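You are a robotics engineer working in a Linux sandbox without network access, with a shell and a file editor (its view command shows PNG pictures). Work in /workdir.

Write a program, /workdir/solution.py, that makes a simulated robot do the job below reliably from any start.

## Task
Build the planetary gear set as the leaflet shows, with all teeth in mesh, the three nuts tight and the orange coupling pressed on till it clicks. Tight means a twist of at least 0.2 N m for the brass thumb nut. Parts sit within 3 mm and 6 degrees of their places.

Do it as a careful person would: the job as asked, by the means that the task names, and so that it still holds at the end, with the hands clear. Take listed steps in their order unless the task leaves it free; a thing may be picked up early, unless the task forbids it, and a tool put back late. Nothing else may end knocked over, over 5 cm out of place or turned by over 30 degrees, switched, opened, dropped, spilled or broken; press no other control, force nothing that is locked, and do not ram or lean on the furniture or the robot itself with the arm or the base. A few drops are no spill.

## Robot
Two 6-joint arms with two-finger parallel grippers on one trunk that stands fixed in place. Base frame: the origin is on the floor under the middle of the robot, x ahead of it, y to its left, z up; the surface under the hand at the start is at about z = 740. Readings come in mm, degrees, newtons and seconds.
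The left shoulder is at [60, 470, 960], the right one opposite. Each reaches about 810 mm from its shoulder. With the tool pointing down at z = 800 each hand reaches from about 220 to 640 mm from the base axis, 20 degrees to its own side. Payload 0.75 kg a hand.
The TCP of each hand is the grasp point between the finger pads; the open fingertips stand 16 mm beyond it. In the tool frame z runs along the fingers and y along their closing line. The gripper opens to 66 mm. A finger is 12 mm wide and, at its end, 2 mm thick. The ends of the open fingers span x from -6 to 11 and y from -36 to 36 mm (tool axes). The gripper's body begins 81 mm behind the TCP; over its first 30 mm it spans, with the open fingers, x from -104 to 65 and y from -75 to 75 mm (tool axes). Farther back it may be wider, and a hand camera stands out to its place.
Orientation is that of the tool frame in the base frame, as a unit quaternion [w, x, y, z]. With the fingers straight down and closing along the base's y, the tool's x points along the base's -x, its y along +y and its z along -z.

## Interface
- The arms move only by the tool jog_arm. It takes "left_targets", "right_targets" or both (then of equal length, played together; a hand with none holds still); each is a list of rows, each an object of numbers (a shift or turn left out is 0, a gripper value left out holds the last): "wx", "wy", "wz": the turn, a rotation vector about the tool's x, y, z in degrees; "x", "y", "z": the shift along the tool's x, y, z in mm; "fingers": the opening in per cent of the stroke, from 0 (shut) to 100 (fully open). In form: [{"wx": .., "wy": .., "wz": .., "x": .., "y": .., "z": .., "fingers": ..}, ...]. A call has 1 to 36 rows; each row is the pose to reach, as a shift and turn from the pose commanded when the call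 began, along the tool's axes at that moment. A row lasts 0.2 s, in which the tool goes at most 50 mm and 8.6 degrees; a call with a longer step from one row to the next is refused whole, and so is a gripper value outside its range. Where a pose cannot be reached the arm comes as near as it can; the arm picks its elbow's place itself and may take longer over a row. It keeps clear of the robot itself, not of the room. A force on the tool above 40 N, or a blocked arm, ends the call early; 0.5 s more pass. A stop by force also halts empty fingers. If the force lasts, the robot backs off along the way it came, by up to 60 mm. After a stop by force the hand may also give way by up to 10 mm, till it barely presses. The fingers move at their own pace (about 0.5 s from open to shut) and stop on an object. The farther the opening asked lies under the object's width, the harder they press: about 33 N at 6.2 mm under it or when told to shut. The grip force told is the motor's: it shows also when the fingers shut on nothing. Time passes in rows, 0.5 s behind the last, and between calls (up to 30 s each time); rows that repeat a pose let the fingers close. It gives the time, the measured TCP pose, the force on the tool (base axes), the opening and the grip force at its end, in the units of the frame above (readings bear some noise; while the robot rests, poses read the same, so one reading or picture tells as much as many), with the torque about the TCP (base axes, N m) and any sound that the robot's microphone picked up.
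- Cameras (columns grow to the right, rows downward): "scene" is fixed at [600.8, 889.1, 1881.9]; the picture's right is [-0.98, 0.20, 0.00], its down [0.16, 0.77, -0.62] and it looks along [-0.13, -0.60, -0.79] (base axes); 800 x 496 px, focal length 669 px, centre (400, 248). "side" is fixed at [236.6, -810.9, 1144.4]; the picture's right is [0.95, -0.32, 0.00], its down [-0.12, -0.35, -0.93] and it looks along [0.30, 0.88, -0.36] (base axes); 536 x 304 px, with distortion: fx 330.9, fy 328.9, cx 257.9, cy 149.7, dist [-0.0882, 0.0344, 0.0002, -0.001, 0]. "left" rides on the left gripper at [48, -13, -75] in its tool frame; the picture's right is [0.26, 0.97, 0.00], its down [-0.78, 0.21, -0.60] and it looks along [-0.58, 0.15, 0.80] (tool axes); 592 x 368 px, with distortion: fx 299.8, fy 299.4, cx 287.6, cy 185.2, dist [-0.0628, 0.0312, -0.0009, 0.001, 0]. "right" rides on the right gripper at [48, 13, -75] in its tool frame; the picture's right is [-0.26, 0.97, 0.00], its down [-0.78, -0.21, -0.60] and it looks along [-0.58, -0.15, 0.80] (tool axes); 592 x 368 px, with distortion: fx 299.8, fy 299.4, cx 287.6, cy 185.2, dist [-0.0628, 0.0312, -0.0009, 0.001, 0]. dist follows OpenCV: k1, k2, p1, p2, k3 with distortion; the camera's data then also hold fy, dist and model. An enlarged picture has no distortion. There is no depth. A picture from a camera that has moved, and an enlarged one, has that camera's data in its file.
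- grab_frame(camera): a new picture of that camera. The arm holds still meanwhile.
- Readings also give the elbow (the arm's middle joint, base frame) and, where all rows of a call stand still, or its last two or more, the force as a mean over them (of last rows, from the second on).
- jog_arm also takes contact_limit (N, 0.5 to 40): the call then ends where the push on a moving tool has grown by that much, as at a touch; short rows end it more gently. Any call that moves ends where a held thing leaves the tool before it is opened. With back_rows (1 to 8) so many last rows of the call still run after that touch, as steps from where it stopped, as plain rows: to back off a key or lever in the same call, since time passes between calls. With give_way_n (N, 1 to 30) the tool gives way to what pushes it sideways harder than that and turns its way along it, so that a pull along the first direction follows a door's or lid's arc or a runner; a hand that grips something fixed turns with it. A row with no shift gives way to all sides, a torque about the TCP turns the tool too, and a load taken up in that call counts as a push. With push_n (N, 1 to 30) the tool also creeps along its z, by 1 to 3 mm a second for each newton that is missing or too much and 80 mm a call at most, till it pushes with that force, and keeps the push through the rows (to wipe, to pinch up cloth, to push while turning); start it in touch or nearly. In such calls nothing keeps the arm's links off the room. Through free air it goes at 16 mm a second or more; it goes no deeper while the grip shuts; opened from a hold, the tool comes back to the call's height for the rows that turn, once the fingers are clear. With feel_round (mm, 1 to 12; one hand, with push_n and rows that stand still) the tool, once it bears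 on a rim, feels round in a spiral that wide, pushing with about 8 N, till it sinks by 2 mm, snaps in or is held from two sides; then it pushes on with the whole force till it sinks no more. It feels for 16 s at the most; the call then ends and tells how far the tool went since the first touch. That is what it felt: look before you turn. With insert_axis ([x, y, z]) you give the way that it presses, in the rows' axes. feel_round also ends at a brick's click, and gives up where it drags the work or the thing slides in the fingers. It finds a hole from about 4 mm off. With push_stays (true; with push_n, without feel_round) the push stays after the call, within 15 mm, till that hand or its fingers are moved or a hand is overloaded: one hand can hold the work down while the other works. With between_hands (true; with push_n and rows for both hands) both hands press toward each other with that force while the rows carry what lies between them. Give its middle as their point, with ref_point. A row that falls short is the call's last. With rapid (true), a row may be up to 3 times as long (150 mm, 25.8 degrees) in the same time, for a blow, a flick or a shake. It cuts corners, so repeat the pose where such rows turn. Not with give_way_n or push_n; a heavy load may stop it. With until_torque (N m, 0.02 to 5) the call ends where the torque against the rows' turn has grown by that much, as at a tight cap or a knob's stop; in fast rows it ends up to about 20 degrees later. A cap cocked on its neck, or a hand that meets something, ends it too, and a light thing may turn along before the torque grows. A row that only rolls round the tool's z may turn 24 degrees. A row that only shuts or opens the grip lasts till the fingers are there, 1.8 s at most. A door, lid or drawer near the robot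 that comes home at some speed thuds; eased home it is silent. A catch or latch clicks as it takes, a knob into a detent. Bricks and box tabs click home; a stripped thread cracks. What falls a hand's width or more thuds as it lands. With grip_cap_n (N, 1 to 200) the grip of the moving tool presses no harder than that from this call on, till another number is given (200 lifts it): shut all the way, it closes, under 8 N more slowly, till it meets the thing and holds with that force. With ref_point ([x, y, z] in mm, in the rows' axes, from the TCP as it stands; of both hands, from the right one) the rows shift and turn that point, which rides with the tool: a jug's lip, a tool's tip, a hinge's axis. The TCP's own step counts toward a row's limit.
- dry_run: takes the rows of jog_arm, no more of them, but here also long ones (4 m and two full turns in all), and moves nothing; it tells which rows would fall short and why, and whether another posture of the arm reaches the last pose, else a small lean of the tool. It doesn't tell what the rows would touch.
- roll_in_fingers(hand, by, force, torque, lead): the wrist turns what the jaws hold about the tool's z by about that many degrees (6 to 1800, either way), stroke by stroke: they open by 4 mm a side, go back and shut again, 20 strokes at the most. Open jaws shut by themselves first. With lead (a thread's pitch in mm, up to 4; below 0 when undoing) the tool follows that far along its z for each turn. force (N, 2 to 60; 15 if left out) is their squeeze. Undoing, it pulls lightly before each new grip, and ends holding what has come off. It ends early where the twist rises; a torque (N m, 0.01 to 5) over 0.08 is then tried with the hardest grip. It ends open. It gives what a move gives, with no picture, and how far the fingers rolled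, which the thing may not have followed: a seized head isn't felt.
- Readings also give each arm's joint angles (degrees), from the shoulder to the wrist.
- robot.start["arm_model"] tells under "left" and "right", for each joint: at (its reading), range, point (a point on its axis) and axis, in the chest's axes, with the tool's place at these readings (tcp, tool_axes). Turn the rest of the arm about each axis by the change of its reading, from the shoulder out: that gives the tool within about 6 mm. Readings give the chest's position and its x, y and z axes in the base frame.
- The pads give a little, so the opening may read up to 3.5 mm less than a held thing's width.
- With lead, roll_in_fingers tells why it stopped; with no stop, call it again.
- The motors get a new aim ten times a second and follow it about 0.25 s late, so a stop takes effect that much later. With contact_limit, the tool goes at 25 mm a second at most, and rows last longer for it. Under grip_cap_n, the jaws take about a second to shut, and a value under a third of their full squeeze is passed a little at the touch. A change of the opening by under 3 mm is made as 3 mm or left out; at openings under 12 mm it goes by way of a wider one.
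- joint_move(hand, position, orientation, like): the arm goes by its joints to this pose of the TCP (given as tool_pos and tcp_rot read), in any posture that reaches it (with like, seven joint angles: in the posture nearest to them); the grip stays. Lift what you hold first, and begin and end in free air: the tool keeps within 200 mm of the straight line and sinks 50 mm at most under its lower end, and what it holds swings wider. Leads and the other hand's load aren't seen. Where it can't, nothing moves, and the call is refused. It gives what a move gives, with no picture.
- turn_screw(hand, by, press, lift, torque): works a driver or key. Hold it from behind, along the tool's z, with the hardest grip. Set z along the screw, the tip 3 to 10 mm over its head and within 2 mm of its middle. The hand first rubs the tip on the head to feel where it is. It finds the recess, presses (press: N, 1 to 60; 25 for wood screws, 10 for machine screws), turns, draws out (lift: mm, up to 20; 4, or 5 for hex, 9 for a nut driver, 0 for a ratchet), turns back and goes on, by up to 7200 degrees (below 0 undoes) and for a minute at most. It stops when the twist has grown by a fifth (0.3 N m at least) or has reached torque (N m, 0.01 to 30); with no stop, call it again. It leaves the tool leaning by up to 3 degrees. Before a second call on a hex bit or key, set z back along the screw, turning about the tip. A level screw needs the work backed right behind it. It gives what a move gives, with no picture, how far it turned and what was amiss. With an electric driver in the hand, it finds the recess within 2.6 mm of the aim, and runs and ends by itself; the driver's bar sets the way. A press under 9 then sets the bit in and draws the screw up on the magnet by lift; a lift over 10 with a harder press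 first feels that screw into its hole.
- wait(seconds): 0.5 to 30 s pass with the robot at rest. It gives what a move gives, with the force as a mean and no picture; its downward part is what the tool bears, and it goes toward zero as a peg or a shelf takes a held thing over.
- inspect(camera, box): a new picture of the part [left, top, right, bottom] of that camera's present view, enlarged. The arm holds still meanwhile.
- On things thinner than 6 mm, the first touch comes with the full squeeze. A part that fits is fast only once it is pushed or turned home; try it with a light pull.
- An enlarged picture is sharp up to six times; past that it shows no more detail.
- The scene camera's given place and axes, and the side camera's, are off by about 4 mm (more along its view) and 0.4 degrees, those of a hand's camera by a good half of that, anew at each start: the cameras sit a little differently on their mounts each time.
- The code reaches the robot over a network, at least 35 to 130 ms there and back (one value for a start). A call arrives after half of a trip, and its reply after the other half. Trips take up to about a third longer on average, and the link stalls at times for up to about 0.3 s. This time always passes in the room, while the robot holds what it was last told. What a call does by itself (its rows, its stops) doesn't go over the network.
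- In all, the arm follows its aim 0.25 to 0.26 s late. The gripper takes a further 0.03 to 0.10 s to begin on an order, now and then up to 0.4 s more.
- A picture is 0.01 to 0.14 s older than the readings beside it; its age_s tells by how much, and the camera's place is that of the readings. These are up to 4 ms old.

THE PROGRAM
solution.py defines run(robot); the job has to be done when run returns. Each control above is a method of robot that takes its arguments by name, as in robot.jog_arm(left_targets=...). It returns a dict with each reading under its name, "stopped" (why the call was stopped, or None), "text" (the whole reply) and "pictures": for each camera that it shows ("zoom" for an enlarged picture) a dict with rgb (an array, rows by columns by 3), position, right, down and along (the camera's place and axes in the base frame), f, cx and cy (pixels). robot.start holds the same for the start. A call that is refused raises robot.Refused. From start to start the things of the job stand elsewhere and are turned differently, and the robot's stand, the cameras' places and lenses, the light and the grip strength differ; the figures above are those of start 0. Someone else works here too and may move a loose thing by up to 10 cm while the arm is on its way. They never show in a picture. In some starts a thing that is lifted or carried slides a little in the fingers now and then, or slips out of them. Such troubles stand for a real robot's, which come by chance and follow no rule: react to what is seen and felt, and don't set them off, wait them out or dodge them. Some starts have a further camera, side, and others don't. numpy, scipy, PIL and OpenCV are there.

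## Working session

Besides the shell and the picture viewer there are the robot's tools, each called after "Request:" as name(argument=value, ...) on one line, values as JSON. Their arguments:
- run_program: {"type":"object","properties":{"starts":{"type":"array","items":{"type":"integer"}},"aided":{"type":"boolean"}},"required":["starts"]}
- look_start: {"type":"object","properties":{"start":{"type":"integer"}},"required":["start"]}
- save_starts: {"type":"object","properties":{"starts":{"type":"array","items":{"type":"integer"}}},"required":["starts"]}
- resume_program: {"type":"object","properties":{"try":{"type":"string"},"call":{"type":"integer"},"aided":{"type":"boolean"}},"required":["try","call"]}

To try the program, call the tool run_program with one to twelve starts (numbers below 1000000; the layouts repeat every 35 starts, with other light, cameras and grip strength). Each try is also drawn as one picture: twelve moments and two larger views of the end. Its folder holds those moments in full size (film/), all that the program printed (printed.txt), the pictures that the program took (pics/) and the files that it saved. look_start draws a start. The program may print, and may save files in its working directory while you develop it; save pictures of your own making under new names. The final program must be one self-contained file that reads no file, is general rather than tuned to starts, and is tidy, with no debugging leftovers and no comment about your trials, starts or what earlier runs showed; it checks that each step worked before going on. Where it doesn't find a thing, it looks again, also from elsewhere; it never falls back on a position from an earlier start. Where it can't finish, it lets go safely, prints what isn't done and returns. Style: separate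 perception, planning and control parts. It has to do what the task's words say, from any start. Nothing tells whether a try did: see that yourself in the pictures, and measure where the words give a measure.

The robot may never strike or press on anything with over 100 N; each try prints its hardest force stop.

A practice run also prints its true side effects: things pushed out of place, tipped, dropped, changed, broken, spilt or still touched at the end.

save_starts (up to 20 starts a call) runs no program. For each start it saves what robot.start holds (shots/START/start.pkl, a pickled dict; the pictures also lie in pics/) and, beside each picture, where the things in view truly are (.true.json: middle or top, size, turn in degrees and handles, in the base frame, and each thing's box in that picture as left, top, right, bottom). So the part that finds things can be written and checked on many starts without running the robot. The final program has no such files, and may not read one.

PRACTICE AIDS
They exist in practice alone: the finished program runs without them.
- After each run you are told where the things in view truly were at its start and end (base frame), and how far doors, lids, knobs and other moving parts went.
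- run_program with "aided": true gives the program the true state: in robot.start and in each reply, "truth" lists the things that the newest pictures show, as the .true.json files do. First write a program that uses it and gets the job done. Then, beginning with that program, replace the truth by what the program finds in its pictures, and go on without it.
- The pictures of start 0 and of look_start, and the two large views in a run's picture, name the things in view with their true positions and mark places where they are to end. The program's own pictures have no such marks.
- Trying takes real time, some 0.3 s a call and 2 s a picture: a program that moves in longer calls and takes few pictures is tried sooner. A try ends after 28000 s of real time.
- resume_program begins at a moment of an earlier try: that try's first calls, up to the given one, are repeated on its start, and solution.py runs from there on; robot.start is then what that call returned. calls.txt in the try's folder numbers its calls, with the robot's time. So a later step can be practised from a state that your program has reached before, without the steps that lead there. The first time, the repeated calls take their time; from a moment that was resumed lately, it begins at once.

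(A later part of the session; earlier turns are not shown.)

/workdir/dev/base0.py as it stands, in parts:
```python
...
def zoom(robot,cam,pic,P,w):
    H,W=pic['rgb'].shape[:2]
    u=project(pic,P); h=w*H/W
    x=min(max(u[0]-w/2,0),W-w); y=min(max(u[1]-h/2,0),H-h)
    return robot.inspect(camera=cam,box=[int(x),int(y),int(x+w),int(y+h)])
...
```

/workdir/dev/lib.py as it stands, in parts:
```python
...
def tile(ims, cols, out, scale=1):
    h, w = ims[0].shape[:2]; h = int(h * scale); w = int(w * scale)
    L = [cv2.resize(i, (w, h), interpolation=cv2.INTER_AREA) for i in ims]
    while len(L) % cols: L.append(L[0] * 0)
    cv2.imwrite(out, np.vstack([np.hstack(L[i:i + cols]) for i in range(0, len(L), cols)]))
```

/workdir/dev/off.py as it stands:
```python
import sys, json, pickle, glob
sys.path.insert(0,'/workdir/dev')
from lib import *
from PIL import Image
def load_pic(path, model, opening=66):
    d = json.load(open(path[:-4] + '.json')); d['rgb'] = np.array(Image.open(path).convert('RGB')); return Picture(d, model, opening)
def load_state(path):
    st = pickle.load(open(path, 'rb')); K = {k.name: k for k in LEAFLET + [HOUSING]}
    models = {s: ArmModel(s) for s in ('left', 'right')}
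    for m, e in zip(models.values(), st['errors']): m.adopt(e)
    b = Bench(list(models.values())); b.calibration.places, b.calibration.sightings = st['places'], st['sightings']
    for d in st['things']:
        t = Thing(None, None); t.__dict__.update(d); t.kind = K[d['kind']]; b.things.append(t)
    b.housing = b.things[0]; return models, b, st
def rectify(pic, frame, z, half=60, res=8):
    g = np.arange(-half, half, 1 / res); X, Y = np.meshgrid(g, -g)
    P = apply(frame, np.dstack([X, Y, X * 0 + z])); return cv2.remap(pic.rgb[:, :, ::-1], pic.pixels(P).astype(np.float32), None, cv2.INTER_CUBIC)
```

Request:
run_program(starts=[2,9,10,13,16,17,18,25,34,1])

```text
start 2: the program crashed; ended at 71 s after 46 calls; force stops 0; side effects: none; picture: runs/036_start2/film.png
truly, at the start (base frame, mm): gear housing middle [502.0, 111.0, 790.0], turned -89.0 degrees; large bearing middle [347.0, 76.0, 746.0], turned -113.0 degrees; planet carrier middle [593.0, 297.0, 764.0], turned 176.0 degrees; planet pin middle [340.0, 510.0, 756.0], turned -126.0 degrees; bronze bush middle [418.0, 362.0, 749.0], turned -2.0 degrees; planet gear middle [285.0, 447.0, 748.0], turned -24.0 degrees; planet pin middle [731.0, 400.0, 756.0], turned -83.0 degrees; bronze bush middle [622.0, 212.0, 749.0], turned 23.0 degrees; planet gear middle [316.0, 234.0, 748.0], turned 75.0 degrees; planet pin middle [484.0, 235.0, 756.0], turned 85.0 degrees; bronze bush middle [421.0, 430.0, 749.0], turned -80.0 degrees; planet gear middle [679.0, 420.0, 748.0], turned -153.0 degrees; ring gear middle [541.0, -70.0, 749.0], turned 6.0 degrees; sun gear shaft middle [343.0, 303.0, 775.0], turned 169.0 degrees; carrier top middle [608.0, -201.0, 745.0], turned 78.0 degrees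; housing cover middle [355.0, -117.0, 756.0], turned -86.0 degrees
truly, at the end (base frame, mm): gear housing middle [502.0, 111.0, 790.0], turned -89.0 degrees; large bearing middle [347.0, 76.0, 746.0], turned -113.0 degrees; planet carrier middle [593.0, 297.0, 764.0], turned 176.0 degrees; planet pin middle [340.0, 510.0, 756.0], turned -126.0 degrees; bronze bush middle [418.0, 362.0, 749.0], turned -2.0 degrees; planet gear middle [285.0, 447.0, 748.0], turned -24.0 degrees; planet pin middle [731.0, 400.0, 756.0], turned -83.0 degrees; bronze bush middle [622.0, 212.0, 749.0], turned 23.0 degrees; planet gear middle [316.0, 234.0, 748.0], turned 75.0 degrees; planet pin middle [484.0, 235.0, 756.0], turned 85.0 degrees; bronze bush middle [421.0, 430.0, 749.0], turned -80.0 degrees; planet gear middle [679.0, 420.0, 748.0], turned -153.0 degrees; ring gear middle [541.0, -70.0, 749.0], turned 6.0 degrees; sun gear shaft middle [343.0, 303.0, 775.0], turned 169.0 degrees; carrier top middle [608.0, -201.0, 745.0], turned 78.0 degrees; housing cover middle [355.0, -117.0, 756.0], turned -86.0 degrees
right spot [490.92  56.41 770.  ] 0.61 n155 1.4s 33.20998155272586
[0.77 0.76 0.76 0.79 0.78] [498.67 113.51 740.  ] 31.457848469874886
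left spot [463.49 161.96 770.  ] 0.27 n242 0.9s -27.580177466376643
left spot [356.45 -83.81 770.  ] 0.30 n58 0.8s 37.22819132475598
left spot [539.54  68.17 770.  ] 0.77 n289 1.6s -89.3687104105061
Traceback (most recent call last):
  File "solution.py", line 1200, in run
    H = cal.housing; a.swing(viewpoint(a, H[:3, 3] + [0, 0, 50], d, lean, sw, roll, bank))
                     ~~~~~~~^^^^^^^^^^^^^^^^^^^^^^^^^^^^^^^^^^^^^^^^^^^^^^^^^^^^^^^^^^^^^^
  File "solution.py", line 1128, in swing
    start, end = self.joints, self.model.joints_for(goal)
                              ~~~~~~~~~~~~~~~~~~~~~^^^^^^
  File "solution.py", line 201, in joints_for
    return solve_joints(self.side, inverse(self.base) @ tool) - self.zeros
                                   ~~~~~~~~~~~~~~~~~~~^~~~~~
ValueError: matmul: Input operand 1 does not have enough dimensions (has 0, gufunc core with signature (n?,k),(k,m?)->(n?,m?) requires 1)

start 9: the program crashed; ended at 68 s after 45 calls; force stops 0; side effects: none; picture: runs/036_start9/film.png
truly, at the start (base frame, mm): gear housing middle [505.0, 218.0, 790.0], turned 93.0 degrees; large bearing middle [287.0, 228.0, 746.0], turned 103.0 degrees; planet carrier middle [653.0, 601.0, 762.0], turned -29.0 degrees; planet pin middle [402.0, 633.0, 756.0], turned 156.0 degrees; bronze bush middle [371.0, 292.0, 749.0], turned 52.0 degrees; planet gear middle [288.0, 440.0, 748.0], turned 147.0 degrees; planet pin middle [322.0, 642.0, 756.0], turned -147.0 degrees; bronze bush middle [321.0, 520.0, 749.0], turned -85.0 degrees; planet gear middle [508.0, 362.0, 748.0], turned 103.0 degrees; planet pin middle [411.0, 543.0, 756.0], turned -3.0 degrees; bronze bush middle [371.0, 486.0, 749.0], turned -36.0 degrees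; planet gear middle [641.0, 503.0, 748.0], turned -27.0 degrees; ring gear middle [529.0, 24.0, 749.0], turned 3.0 degrees; sun gear shaft middle [425.0, 450.0, 775.0], turned 169.0 degrees; carrier top middle [677.0, -108.0, 745.0], turned 144.0 degrees; housing cover middle [346.0, 16.0, 756.0], turned -103.0 degrees
truly, at the end (base frame, mm): gear housing middle [505.0, 218.0, 790.0], turned 93.0 degrees; large bearing middle [287.0, 228.0, 746.0], turned 103.0 degrees; planet carrier middle [653.0, 601.0, 762.0], turned -29.0 degrees; planet pin middle [402.0, 633.0, 756.0], turned 156.0 degrees; bronze bush middle [371.0, 292.0, 749.0], turned 52.0 degrees; planet gear middle [288.0, 440.0, 748.0], turned 147.0 degrees; planet pin middle [322.0, 642.0, 756.0], turned -147.0 degrees; bronze bush middle [321.0, 520.0, 749.0], turned -85.0 degrees; planet gear middle [508.0, 362.0, 748.0], turned 103.0 degrees; planet pin middle [411.0, 543.0, 756.0], turned -3.0 degrees; bronze bush middle [371.0, 486.0, 749.0], turned -36.0 degrees; planet gear middle [641.0, 503.0, 748.0], turned -27.0 degrees; ring gear middle [529.0, 24.0, 749.0], turned 3.0 degrees; sun gear shaft middle [425.0, 450.0, 775.0], turned 169.0 degrees; carrier top middle [677.0, -108.0, 745.0], turned 144.0 degrees; housing cover middle [346.0, 16.0, 756.0], turned -103.0 degrees
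right spot [498.57 118.99 770.  ] 0.28 n134 2.1s -31.149194041048535
[0.31 0.39 0.23 0.31 0.34] [498.18 184.34 740.  ] -31.171424147188695
left spot [442.26 269.4  770.  ] 0.17 n318 1.4s -129.04053328718692
left spot [534.63 172.3  770.  ] 0.68 n320 1.4s 95.17663473360574
Traceback (most recent call last):
  File "solution.py", line 1200, in run
    H = cal.housing; a.swing(viewpoint(a, H[:3, 3] + [0, 0, 50], d, lean, sw, roll, bank))
                     ~~~~~~~^^^^^^^^^^^^^^^^^^^^^^^^^^^^^^^^^^^^^^^^^^^^^^^^^^^^^^^^^^^^^^
  File "solution.py", line 1128, in swing
    start, end = self.joints, self.model.joints_for(goal)
                              ~~~~~~~~~~~~~~~~~~~~~^^^^^^
  File "solution.py", line 201, in joints_for
    return solve_joints(self.side, inverse(self.base) @ tool) - self.zeros
                                   ~~~~~~~~~~~~~~~~~~~^~~~~~
ValueError: matmul: Input operand 1 does not have enough dimensions (has 0, gufunc core with signature (n?,k),(k,m?)->(n?,m?) requires 1)

start 10: the program ran to its end; ended at 92 s after 62 calls; force stops 0; side effects: none; picture: runs/036_start10/film.png
truly, at the start (base frame, mm): gear housing middle [472.0, 23.0, 790.0], turned -86.0 degrees; large bearing middle [438.0, 204.0, 746.0], turned 54.0 degrees; planet carrier middle [717.0, 413.0, 762.0], turned 180.0 degrees; planet pin middle [606.0, 47.0, 756.0], turned 14.0 degrees; bronze bush middle [635.0, 357.0, 749.0], turned 129.0 degrees; planet gear middle [342.0, 119.0, 748.0], turned 43.0 degrees; planet pin middle [448.0, 296.0, 756.0], turned 42.0 degrees; bronze bush middle [641.0, 267.0, 749.0], turned 144.0 degrees; planet gear middle [327.0, 40.0, 748.0], turned 138.0 degrees; planet pin middle [635.0, 30.0, 756.0], turned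 -104.0 degrees; bronze bush middle [487.0, 516.0, 749.0], turned -110.0 degrees; planet gear middle [416.0, 407.0, 748.0], turned -51.0 degrees; ring gear middle [512.0, -171.0, 749.0], turned 172.0 degrees; sun gear shaft middle [271.0, 149.0, 775.0], turned -106.0 degrees; carrier top middle [444.0, -366.0, 745.0], turned 107.0 degrees; housing cover middle [330.0, -160.0, 756.0], turned -84.0 degrees
truly, at the end (base frame, mm): gear housing middle [472.0, 23.0, 790.0], turned -86.0 degrees; large bearing middle [438.0, 204.0, 746.0], turned 54.0 degrees; planet carrier middle [717.0, 413.0, 762.0], turned 180.0 degrees; planet pin middle [606.0, 47.0, 756.0], turned 14.0 degrees; bronze bush middle [635.0, 357.0, 749.0], turned 129.0 degrees; planet gear middle [342.0, 119.0, 748.0], turned 43.0 degrees; planet pin middle [448.0, 296.0, 756.0], turned 42.0 degrees; bronze bush middle [641.0, 267.0, 749.0], turned 144.0 degrees; planet gear middle [327.0, 40.0, 748.0], turned 138.0 degrees; planet pin middle [635.0, 30.0, 756.0], turned -104.0 degrees; bronze bush middle [487.0, 516.0, 749.0], turned -110.0 degrees; planet gear middle [416.0, 407.0, 748.0], turned -51.0 degrees; ring gear middle [512.0, -171.0, 749.0], turned 172.0 degrees; sun gear shaft middle [271.0, 149.0, 775.0], turned -106.0 degrees; carrier top middle [444.0, -366.0, 745.0], turned 107.0 degrees; housing cover middle [330.0, -160.0, 756.0], turned -84.0 degrees
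right spot [509.67  19.42 770.  ] 0.78 n254 2.1s -86.09424802771164
[0.81 0.78 0.79 0.81 0.79] [475.21  16.46 740.  ] -86.49529882611994
left spot [510.13   0.65 770.  ] 0.77 n294 2.1s -84.87706428230946
[0.77 0.74 0.79 0.77 0.81] [469.41  19.43 740.  ] -86.0337375910125
92.2

start 13: the program ran to its end; ended at 95 s after 63 calls; force stops 0; side effects: none; picture: runs/036_start13/film.png
truly, at the start (base frame, mm): gear housing middle [506.0, 130.0, 790.0], turned 89.0 degrees; large bearing middle [337.0, 349.0, 746.0], turned -33.0 degrees; planet carrier middle [638.0, 389.0, 765.0], turned 142.0 degrees; planet pin middle [609.0, 273.0, 756.0], turned 87.0 degrees; bronze bush middle [385.0, 276.0, 749.0], turned -67.0 degrees; planet gear middle [496.0, 602.0, 748.0], turned 77.0 degrees; planet pin middle [662.0, 192.0, 756.0], turned -179.0 degrees; bronze bush middle [539.0, 254.0, 749.0], turned -69.0 degrees; planet gear middle [337.0, 511.0, 748.0], turned 57.0 degrees; planet pin middle [614.0, 230.0, 756.0], turned 41.0 degrees; bronze bush middle [376.0, 216.0, 749.0], turned 119.0 degrees; planet gear middle [403.0, 429.0, 748.0], turned 120.0 degrees; ring gear middle [575.0, -35.0, 749.0], turned -90.0 degrees; sun gear shaft middle [518.0, 315.0, 775.0], turned 97.0 degrees; carrier top middle [674.0, -180.0, 745.0], turned -36.0 degrees; housing cover middle [404.0, -109.0, 756.0], turned 23.0 degrees
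truly, at the end (base frame, mm): gear housing middle [506.0, 130.0, 790.0], turned 89.0 degrees; large bearing middle [337.0, 349.0, 746.0], turned -33.0 degrees; planet carrier middle [638.0, 389.0, 765.0], turned 142.0 degrees; planet pin middle [609.0, 273.0, 756.0], turned 87.0 degrees; bronze bush middle [385.0, 276.0, 749.0], turned -67.0 degrees; planet gear middle [496.0, 602.0, 748.0], turned 77.0 degrees; planet pin middle [662.0, 192.0, 756.0], turned -179.0 degrees; bronze bush middle [539.0, 254.0, 749.0], turned -69.0 degrees; planet gear middle [337.0, 511.0, 748.0], turned 57.0 degrees; planet pin middle [614.0, 230.0, 756.0], turned 41.0 degrees; bronze bush middle [376.0, 216.0, 749.0], turned 119.0 degrees; planet gear middle [403.0, 429.0, 748.0], turned 120.0 degrees; ring gear middle [575.0, -35.0, 749.0], turned -90.0 degrees; sun gear shaft middle [518.0, 315.0, 775.0], turned 97.0 degrees; carrier top middle [674.0, -180.0, 745.0], turned -36.0 degrees; housing cover middle [404.0, -109.0, 756.0], turned 23.0 degrees
right spot [482.58  67.99 770.  ] 0.28 n148 1.7s -163.09703171389413
right spot [ 441.75 -116.57  770.  ] 0.12 n200 0.8s -169.17227226329348
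[0.17 0.15 0.13 0.13 0.19] [454.16 -47.1  740.  ] -169.17612840056447
left spot [533.97 129.47 770.  ] 0.66 n251 0.9s 84.02917893969634
[0.17 0.15 0.11 0.16 0.13] [457.43 -30.66 740.  ] -170.96457938518807
95.2

start 16: the program ran to its end; ended at 95 s after 62 calls; force stops 0; side effects: none; picture: runs/036_start16/film.png
truly, at the start (base frame, mm): gear housing middle [484.0, -35.0, 790.0], turned -84.0 degrees; large bearing middle [300.0, -51.0, 746.0], turned -62.0 degrees; planet carrier middle [548.0, 226.0, 767.0], turned -94.0 degrees; planet pin middle [362.0, 16.0, 756.0], turned 2.0 degrees; bronze bush middle [358.0, -119.0, 749.0], turned 72.0 degrees; planet gear middle [649.0, 316.0, 748.0], turned 17.0 degrees; planet pin middle [368.0, -27.0, 756.0], turned -103.0 degrees; bronze bush middle [475.0, 247.0, 749.0], turned -155.0 degrees; planet gear middle [475.0, 332.0, 748.0], turned 4.0 degrees; planet pin middle [259.0, 190.0, 756.0], turned -40.0 degrees; bronze bush middle [284.0, 89.0, 749.0], turned 88.0 degrees; planet gear middle [360.0, 224.0, 748.0], turned -44.0 degrees; ring gear middle [509.0, -230.0, 749.0], turned -89.0 degrees; sun gear shaft middle [272.0, 22.0, 775.0], turned -61.0 degrees; carrier top middle [608.0, -378.0, 745.0], turned -114.0 degrees; housing cover middle [336.0, -247.0, 756.0], turned -70.0 degrees
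truly, at the end (base frame, mm): gear housing middle [484.0, -35.0, 790.0], turned -84.0 degrees; large bearing middle [300.0, -51.0, 746.0], turned -62.0 degrees; planet carrier middle [548.0, 226.0, 767.0], turned -94.0 degrees; planet pin middle [362.0, 16.0, 756.0], turned 2.0 degrees; bronze bush middle [358.0, -119.0, 749.0], turned 72.0 degrees; planet gear middle [649.0, 316.0, 748.0], turned 17.0 degrees; planet pin middle [368.0, -27.0, 756.0], turned -103.0 degrees; bronze bush middle [475.0, 247.0, 749.0], turned -155.0 degrees; planet gear middle [475.0, 332.0, 748.0], turned 4.0 degrees; planet pin middle [259.0, 190.0, 756.0], turned -40.0 degrees; bronze bush middle [284.0, 89.0, 749.0], turned 88.0 degrees; planet gear middle [360.0, 224.0, 748.0], turned -44.0 degrees; ring gear middle [509.0, -230.0, 749.0], turned -89.0 degrees; sun gear shaft middle [272.0, 22.0, 775.0], turned -61.0 degrees; carrier top middle [608.0, -378.0, 745.0], turned -114.0 degrees; housing cover middle [336.0, -247.0, 756.0], turned -70.0 degrees
right spot [519.69 -49.32 770.  ] 0.79 n318 1.4s -82.19197375072764
[0.82 0.79 0.79 0.82 0.81] [483.51 -33.91 740.  ] -83.89904268254062
left spot [500.93 -60.83 770.  ] 0.73 n275 1.7s -86.97571876621542
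[0.73 0.71 0.73 0.72 0.72] [485.25 -37.06 740.  ] -84.14450587103642
94.8

start 17: the program crashed; ended at 60 s after 38 calls; force stops 0; side effects: none; picture: runs/036_start17/film.png
truly, at the start (base frame, mm): gear housing middle [486.0, -68.0, 790.0], turned -85.0 degrees; large bearing middle [467.0, 224.0, 746.0], turned -5.0 degrees; planet carrier middle [530.0, 403.0, 762.0], turned 24.0 degrees; planet pin middle [331.0, 178.0, 756.0], turned 66.0 degrees; bronze bush middle [442.0, 352.0, 749.0], turned -84.0 degrees; planet gear middle [460.0, 153.0, 748.0], turned -14.0 degrees; planet pin middle [382.0, 88.0, 756.0], turned 49.0 degrees; bronze bush middle [281.0, 199.0, 749.0], turned -99.0 degrees; planet gear middle [400.0, 151.0, 748.0], turned -47.0 degrees; planet pin middle [374.0, 28.0, 756.0], turned -47.0 degrees; bronze bush middle [258.0, -50.0, 749.0], turned -179.0 degrees; planet gear middle [291.0, 120.0, 748.0], turned -30.0 degrees; ring gear middle [502.0, -495.0, 749.0], turned 179.0 degrees; sun gear shaft middle [608.0, -42.0, 775.0], turned -171.0 degrees; carrier top middle [357.0, -495.0, 745.0], turned -70.0 degrees; housing cover middle [479.0, -310.0, 756.0], turned -122.0 degrees
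truly, at the end (base frame, mm): gear housing middle [486.0, -68.0, 790.0], turned -85.0 degrees; large bearing middle [467.0, 224.0, 746.0], turned -5.0 degrees; planet carrier middle [530.0, 403.0, 762.0], turned 24.0 degrees; planet pin middle [331.0, 178.0, 756.0], turned 66.0 degrees; bronze bush middle [442.0, 352.0, 749.0], turned -84.0 degrees; planet gear middle [460.0, 153.0, 748.0], turned -14.0 degrees; planet pin middle [382.0, 88.0, 756.0], turned 49.0 degrees; bronze bush middle [281.0, 199.0, 749.0], turned -99.0 degrees; planet gear middle [400.0, 151.0, 748.0], turned -47.0 degrees; planet pin middle [374.0, 28.0, 756.0], turned -47.0 degrees; bronze bush middle [258.0, -50.0, 749.0], turned -179.0 degrees; planet gear middle [291.0, 120.0, 748.0], turned -30.0 degrees; ring gear middle [502.0, -495.0, 749.0], turned 179.0 degrees; sun gear shaft middle [608.0, -42.0, 775.0], turned -171.0 degrees; carrier top middle [357.0, -495.0, 745.0], turned -70.0 degrees; housing cover middle [479.0, -310.0, 756.0], turned -122.0 degrees
right spot [ 537.58 -128.96  770.  ] 0.46 n244 0.8s -83.08470394601946
right spot [454.65 -36.04 770.  ] 0.17 n293 0.9s 51.51633912283563
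right spot [ 763.88 -255.64  770.  ] 0.25 n136 1.4s -177.31556704123042
[0.25 0.27 0.24 0.27 0.29] [ 703.21 -223.55  740.  ] -177.47592389971032
left spot [ 1997.31 -1482.33   770.  ] 0.20 n271 0.5s 81.57649956053157
Traceback (most recent call last):
  File "solution.py", line 1200, in run
    H = cal.housing; a.swing(viewpoint(a, H[:3, 3] + [0, 0, 50], d, lean, sw, roll, bank))
                     ~~~~~~~^^^^^^^^^^^^^^^^^^^^^^^^^^^^^^^^^^^^^^^^^^^^^^^^^^^^^^^^^^^^^^
  File "solution.py", line 1128, in swing
    start, end = self.joints, self.model.joints_for(goal)
                              ~~~~~~~~~~~~~~~~~~~~~^^^^^^
  File "solution.py", line 201, in joints_for
    return solve_joints(self.side, inverse(self.base) @ tool) - self.zeros
                                   ~~~~~~~~~~~~~~~~~~~^~~~~~
ValueError: matmul: Input operand 1 does not have enough dimensions (has 0, gufunc core with signature (n?,k),(k,m?)->(n?,m?) requires 1)

start 18: the program crashed; ended at 33 s after 16 calls; force stops 0; side effects: none; picture: runs/036_start18/film.png
truly, at the start (base frame, mm): gear housing middle [609.0, 64.0, 790.0], turned 144.0 degrees; large bearing middle [475.0, 354.0, 746.0], turned -152.0 degrees; planet carrier middle [762.0, 246.0, 762.0], turned 105.0 degrees; planet pin middle [443.0, 164.0, 756.0], turned -67.0 degrees; bronze bush middle [577.0, 393.0, 749.0], turned -127.0 degrees; planet gear middle [409.0, -5.0, 748.0], turned 143.0 degrees; planet pin middle [458.0, 2.0, 756.0], turned 112.0 degrees; bronze bush middle [524.0, 244.0, 749.0], turned 127.0 degrees; planet gear middle [414.0, 250.0, 748.0], turned -159.0 degrees; planet pin middle [469.0, 228.0, 756.0], turned -171.0 degrees; bronze bush middle [503.0, 470.0, 749.0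], turned 151.0 degrees; planet gear middle [402.0, 396.0, 748.0], turned 101.0 degrees; ring gear middle [617.0, -150.0, 749.0], turned -93.0 degrees; sun gear shaft middle [581.0, 265.0, 775.0], turned -11.0 degrees; carrier top middle [655.0, -318.0, 745.0], turned 148.0 degrees; housing cover middle [453.0, -148.0, 756.0], turned -87.0 degrees
truly, at the end (base frame, mm): gear housing middle [609.0, 64.0, 790.0], turned 144.0 degrees; large bearing middle [475.0, 354.0, 746.0], turned -152.0 degrees; planet carrier middle [762.0, 246.0, 762.0], turned 105.0 degrees; planet pin middle [443.0, 164.0, 756.0], turned -67.0 degrees; bronze bush middle [577.0, 393.0, 749.0], turned -127.0 degrees; planet gear middle [409.0, -5.0, 748.0], turned 143.0 degrees; planet pin middle [458.0, 2.0, 756.0], turned 112.0 degrees; bronze bush middle [524.0, 244.0, 749.0], turned 127.0 degrees; planet gear middle [414.0, 250.0, 748.0], turned -159.0 degrees; planet pin middle [469.0, 228.0, 756.0], turned -171.0 degrees; bronze bush middle [503.0, 470.0, 749.0], turned 151.0 degrees; planet gear middle [402.0, 396.0, 748.0], turned 101.0 degrees; ring gear middle [617.0, -150.0, 749.0], turned -93.0 degrees; sun gear shaft middle [581.0, 265.0, 775.0], turned -11.0 degrees; carrier top middle [655.0, -318.0, 745.0], turned 148.0 degrees; housing cover middle [453.0, -148.0, 756.0], turned -87.0 degrees
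right spot [605.53  16.85 770.  ] 0.31 n310 1.5s 140.5129689689483
right spot [ 461.1  -131.49  770.  ] 0.18 n163 0.8s -79.93702260333838
Traceback (most recent call last):
  File "solution.py", line 1200, in run
    H = cal.housing; a.swing(viewpoint(a, H[:3, 3] + [0, 0, 50], d, lean, sw, roll, bank))
                     ~~~~~~~^^^^^^^^^^^^^^^^^^^^^^^^^^^^^^^^^^^^^^^^^^^^^^^^^^^^^^^^^^^^^^
  File "solution.py", line 1128, in swing
    start, end = self.joints, self.model.joints_for(goal)
                              ~~~~~~~~~~~~~~~~~~~~~^^^^^^
  File "solution.py", line 201, in joints_for
    return solve_joints(self.side, inverse(self.base) @ tool) - self.zeros
                                   ~~~~~~~~~~~~~~~~~~~^~~~~~
ValueError: matmul: Input operand 1 does not have enough dimensions (has 0, gufunc core with signature (n?,k),(k,m?)->(n?,m?) requires 1)

start 25: the program ran to its end; ended at 93 s after 63 calls; force stops 0; side effects: none; picture: runs/036_start25/film.png
truly, at the start (base frame, mm): gear housing middle [476.0, -56.0, 790.0], turned -94.0 degrees; large bearing middle [287.0, 10.0, 746.0], turned -168.0 degrees; planet carrier middle [535.0, 348.0, 763.0], turned 166.0 degrees; planet pin middle [306.0, 346.0, 756.0], turned 69.0 degrees; bronze bush middle [411.0, 170.0, 749.0], turned -87.0 degrees; planet gear middle [434.0, 247.0, 748.0], turned -81.0 degrees; planet pin middle [450.0, 202.0, 756.0], turned -110.0 degrees; bronze bush middle [370.0, 357.0, 749.0], turned 107.0 degrees; planet gear middle [314.0, 238.0, 748.0], turned -138.0 degrees; planet pin middle [551.0, 79.0, 756.0], turned -143.0 degrees; bronze bush middle [275.0, -51.0, 749.0], turned -15.0 degrees; planet gear middle [650.0, 270.0, 748.0], turned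 -89.0 degrees; ring gear middle [504.0, -300.0, 749.0], turned 1.0 degrees; sun gear shaft middle [598.0, 16.0, 775.0], turned 179.0 degrees; carrier top middle [515.0, -532.0, 745.0], turned -163.0 degrees; housing cover middle [334.0, -294.0, 756.0], turned -83.0 degrees
truly, at the end (base frame, mm): gear housing middle [476.0, -56.0, 790.0], turned -94.0 degrees; large bearing middle [287.0, 10.0, 746.0], turned -168.0 degrees; planet carrier middle [535.0, 348.0, 763.0], turned 166.0 degrees; planet pin middle [306.0, 346.0, 756.0], turned 69.0 degrees; bronze bush middle [411.0, 170.0, 749.0], turned -87.0 degrees; planet gear middle [434.0, 247.0, 748.0], turned -81.0 degrees; planet pin middle [450.0, 202.0, 756.0], turned -110.0 degrees; bronze bush middle [370.0, 357.0, 749.0], turned 107.0 degrees; planet gear middle [314.0, 238.0, 748.0], turned -138.0 degrees; planet pin middle [551.0, 79.0, 756.0], turned -143.0 degrees; bronze bush middle [275.0, -51.0, 749.0], turned -15.0 degrees; planet gear middle [650.0, 270.0, 748.0], turned -89.0 degrees; ring gear middle [504.0, -300.0, 749.0], turned 1.0 degrees; sun gear shaft middle [598.0, 16.0, 775.0], turned 179.0 degrees; carrier top middle [515.0, -532.0, 745.0], turned -163.0 degrees; housing cover middle [334.0, -294.0, 756.0], turned -83.0 degrees
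right spot [496.64 -62.73 770.  ] 0.81 n282 0.8s -93.58843399038345
[0.79 0.8  0.79 0.82 0.86] [486.88 -67.59 740.  ] -95.0470649763622
left spot [450.29   9.71 770.  ] 0.15 n253 0.9s 3.6644697419406094
left spot [516.55 -97.41 770.  ] 0.80 n263 1.5s -97.72496250267214
[0.82 0.83 0.83 0.81 0.83] [480.76 -62.23 740.  ] -94.39013614108684
92.9

start 34: the program ran to its end; ended at 91 s after 64 calls; force stops 0; side effects: none; picture: runs/036_start34/film.png
truly, at the start (base frame, mm): gear housing middle [497.0, 108.0, 790.0], turned -87.0 degrees; large bearing middle [326.0, 202.0, 746.0], turned -127.0 degrees; planet carrier middle [561.0, 523.0, 762.0], turned 93.0 degrees; planet pin middle [465.0, 241.0, 756.0], turned -150.0 degrees; bronze bush middle [390.0, 368.0, 749.0], turned -120.0 degrees; planet gear middle [420.0, 302.0, 748.0], turned 83.0 degrees; planet pin middle [548.0, 384.0, 760.0], turned -54.0 degrees; bronze bush middle [326.0, 527.0, 749.0], turned 47.0 degrees; planet gear middle [335.0, 86.0, 748.0], turned -164.0 degrees; planet pin middle [607.0, 144.0, 756.0], turned 70.0 degrees; bronze bush middle [294.0, 365.0, 749.0], turned -152.0 degrees; planet gear middle [323.0, 437.0, 748.0], turned -90.0 degrees; ring gear middle [503.0, -191.0, 749.0], turned -168.0 degrees; sun gear shaft middle [367.0, 7.0, 775.0], turned -174.0 degrees; carrier top middle [394.0, -370.0, 745.0], turned -162.0 degrees; housing cover middle [320.0, -114.0, 756.0], turned -162.0 degrees
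truly, at the end (base frame, mm): gear housing middle [497.0, 108.0, 790.0], turned -87.0 degrees; large bearing middle [326.0, 202.0, 746.0], turned -127.0 degrees; planet carrier middle [561.0, 523.0, 762.0], turned 93.0 degrees; planet pin middle [465.0, 241.0, 756.0], turned -150.0 degrees; bronze bush middle [390.0, 368.0, 749.0], turned -120.0 degrees; planet gear middle [420.0, 302.0, 748.0], turned 83.0 degrees; planet pin middle [548.0, 384.0, 760.0], turned -54.0 degrees; bronze bush middle [326.0, 527.0, 749.0], turned 47.0 degrees; planet gear middle [335.0, 86.0, 748.0], turned -164.0 degrees; planet pin middle [607.0, 144.0, 756.0], turned 70.0 degrees; bronze bush middle [294.0, 365.0, 749.0], turned -152.0 degrees; planet gear middle [323.0, 437.0, 748.0], turned -90.0 degrees; ring gear middle [503.0, -191.0, 749.0], turned -168.0 degrees; sun gear shaft middle [367.0, 7.0, 775.0], turned -174.0 degrees; carrier top middle [394.0, -370.0, 745.0], turned -162.0 degrees; housing cover middle [320.0, -114.0, 756.0], turned -162.0 degrees
right spot [473.7   56.68 770.  ] 0.33 n155 1.6s -82.09054443866647
[0.82 0.8  0.75 0.81 0.8 ] [498.86 103.79 740.  ] -86.77174783641627
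left spot [465.5  168.56 770.  ] 0.21 n236 0.9s 91.78514898501432
left spot [326.06 -46.99 770.  ] 0.30 n49 0.9s 179.3455327524614
left spot [542.7   76.18 770.  ] 0.73 n306 1.5s -87.89748507806107
[0.73 0.73 0.74 0.7  0.75] [495.19 103.14 740.  ] -86.49773845144817
91.0

start 1: the program crashed; ended at 74 s after 46 calls; force stops 0; side effects: none; picture: runs/036_start1/film.png
truly, at the start (base frame, mm): gear housing middle [481.0, 157.0, 790.0], turned -93.0 degrees; large bearing middle [362.0, 578.0, 746.0], turned -2.0 degrees; planet carrier middle [451.0, 393.0, 762.0], turned 17.0 degrees; planet pin middle [664.0, 554.0, 756.0], turned 63.0 degrees; bronze bush middle [634.0, 187.0, 749.0], turned 168.0 degrees; planet gear middle [376.0, 503.0, 748.0], turned 103.0 degrees; planet pin middle [592.0, 316.0, 756.0], turned -123.0 degrees; bronze bush middle [368.0, 384.0, 749.0], turned -138.0 degrees; planet gear middle [284.0, 470.0, 748.0], turned -98.0 degrees; planet pin middle [590.0, 162.0, 756.0], turned -52.0 degrees; bronze bush middle [363.0, 181.0, 749.0], turned 62.0 degrees; planet gear middle [353.0, 254.0, 748.0], turned 53.0 degrees; ring gear middle [546.0, -64.0, 749.0], turned 13.0 degrees; sun gear shaft middle [279.0, 390.0, 775.0], turned -138.0 degrees; carrier top middle [427.0, -276.0, 745.0], turned 95.0 degrees; housing cover middle [347.0, -86.0, 756.0], turned 148.0 degrees
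truly, at the end (base frame, mm): gear housing middle [481.0, 157.0, 790.0], turned -93.0 degrees; large bearing middle [362.0, 578.0, 746.0], turned -2.0 degrees; planet carrier middle [451.0, 393.0, 762.0], turned 17.0 degrees; planet pin middle [664.0, 554.0, 756.0], turned 63.0 degrees; bronze bush middle [634.0, 187.0, 749.0], turned 168.0 degrees; planet gear middle [376.0, 503.0, 748.0], turned 103.0 degrees; planet pin middle [592.0, 316.0, 756.0], turned -123.0 degrees; bronze bush middle [368.0, 384.0, 749.0], turned -138.0 degrees; planet gear middle [284.0, 470.0, 748.0], turned -98.0 degrees; planet pin middle [590.0, 162.0, 756.0], turned -52.0 degrees; bronze bush middle [363.0, 181.0, 749.0], turned 62.0 degrees; planet gear middle [353.0, 254.0, 748.0], turned 53.0 degrees; ring gear middle [546.0, -64.0, 749.0], turned 13.0 degrees; sun gear shaft middle [279.0, 390.0, 775.0], turned -138.0 degrees; carrier top middle [427.0, -276.0, 745.0], turned 95.0 degrees; housing cover middle [347.0, -86.0, 756.0], turned 148.0 degrees
right spot [494.45  87.34 770.  ] 0.35 n112 2.2s 3.3690008314997044
[0.31 0.28 0.24 0.32 0.25] [477.93 143.43 740.  ] 3.2788006488423442
left spot [452.2  208.06 770.  ] 0.24 n252 1.5s -94.67387519926065
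left spot [324.49 -40.94 770.  ] 0.26 n86 1.0s 144.25213517512447
left spot [518.82 106.42 770.  ] 0.74 n300 1.5s -94.18759096800363
Traceback (most recent call last):
  File "solution.py", line 1200, in run
    H = cal.housing; a.swing(viewpoint(a, H[:3, 3] + [0, 0, 50], d, lean, sw, roll, bank))
                     ~~~~~~~^^^^^^^^^^^^^^^^^^^^^^^^^^^^^^^^^^^^^^^^^^^^^^^^^^^^^^^^^^^^^^
  File "solution.py", line 1128, in swing
    start, end = self.joints, self.model.joints_for(goal)
                              ~~~~~~~~~~~~~~~~~~~~~^^^^^^
  File "solution.py", line 201, in joints_for
    return solve_joints(self.side, inverse(self.base) @ tool) - self.zeros
                                   ~~~~~~~~~~~~~~~~~~~^~~~~~
ValueError: matmul: Input operand 1 does not have enough dimensions (has 0, gufunc core with signature (n?,k),(k,m?)->(n?,m?) requires 1)
```

```bash
cd /workdir; ls runs/036_start9/pics | head -12; cd dev; cat > t.py <<'E'
from off import *
ims=[]
for s in (2,9,13,17,18,1):
    fs=sorted(glob.glob(f'../runs/036_start{s}/pics/*zoom.png'))[:2]; ims+=[cv2.imread(f) for f in fs]
tile(ims,4,'../v/a.png',0.7)
E
python t.py
```

```text
000_left.json
000_left.png
000_right.json
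000_right.png
000_scene.json
000_scene.png
000_side.json
000_side.png
007_zoom.json
007_zoom.png
008_zoom.json
008_zoom.png
```

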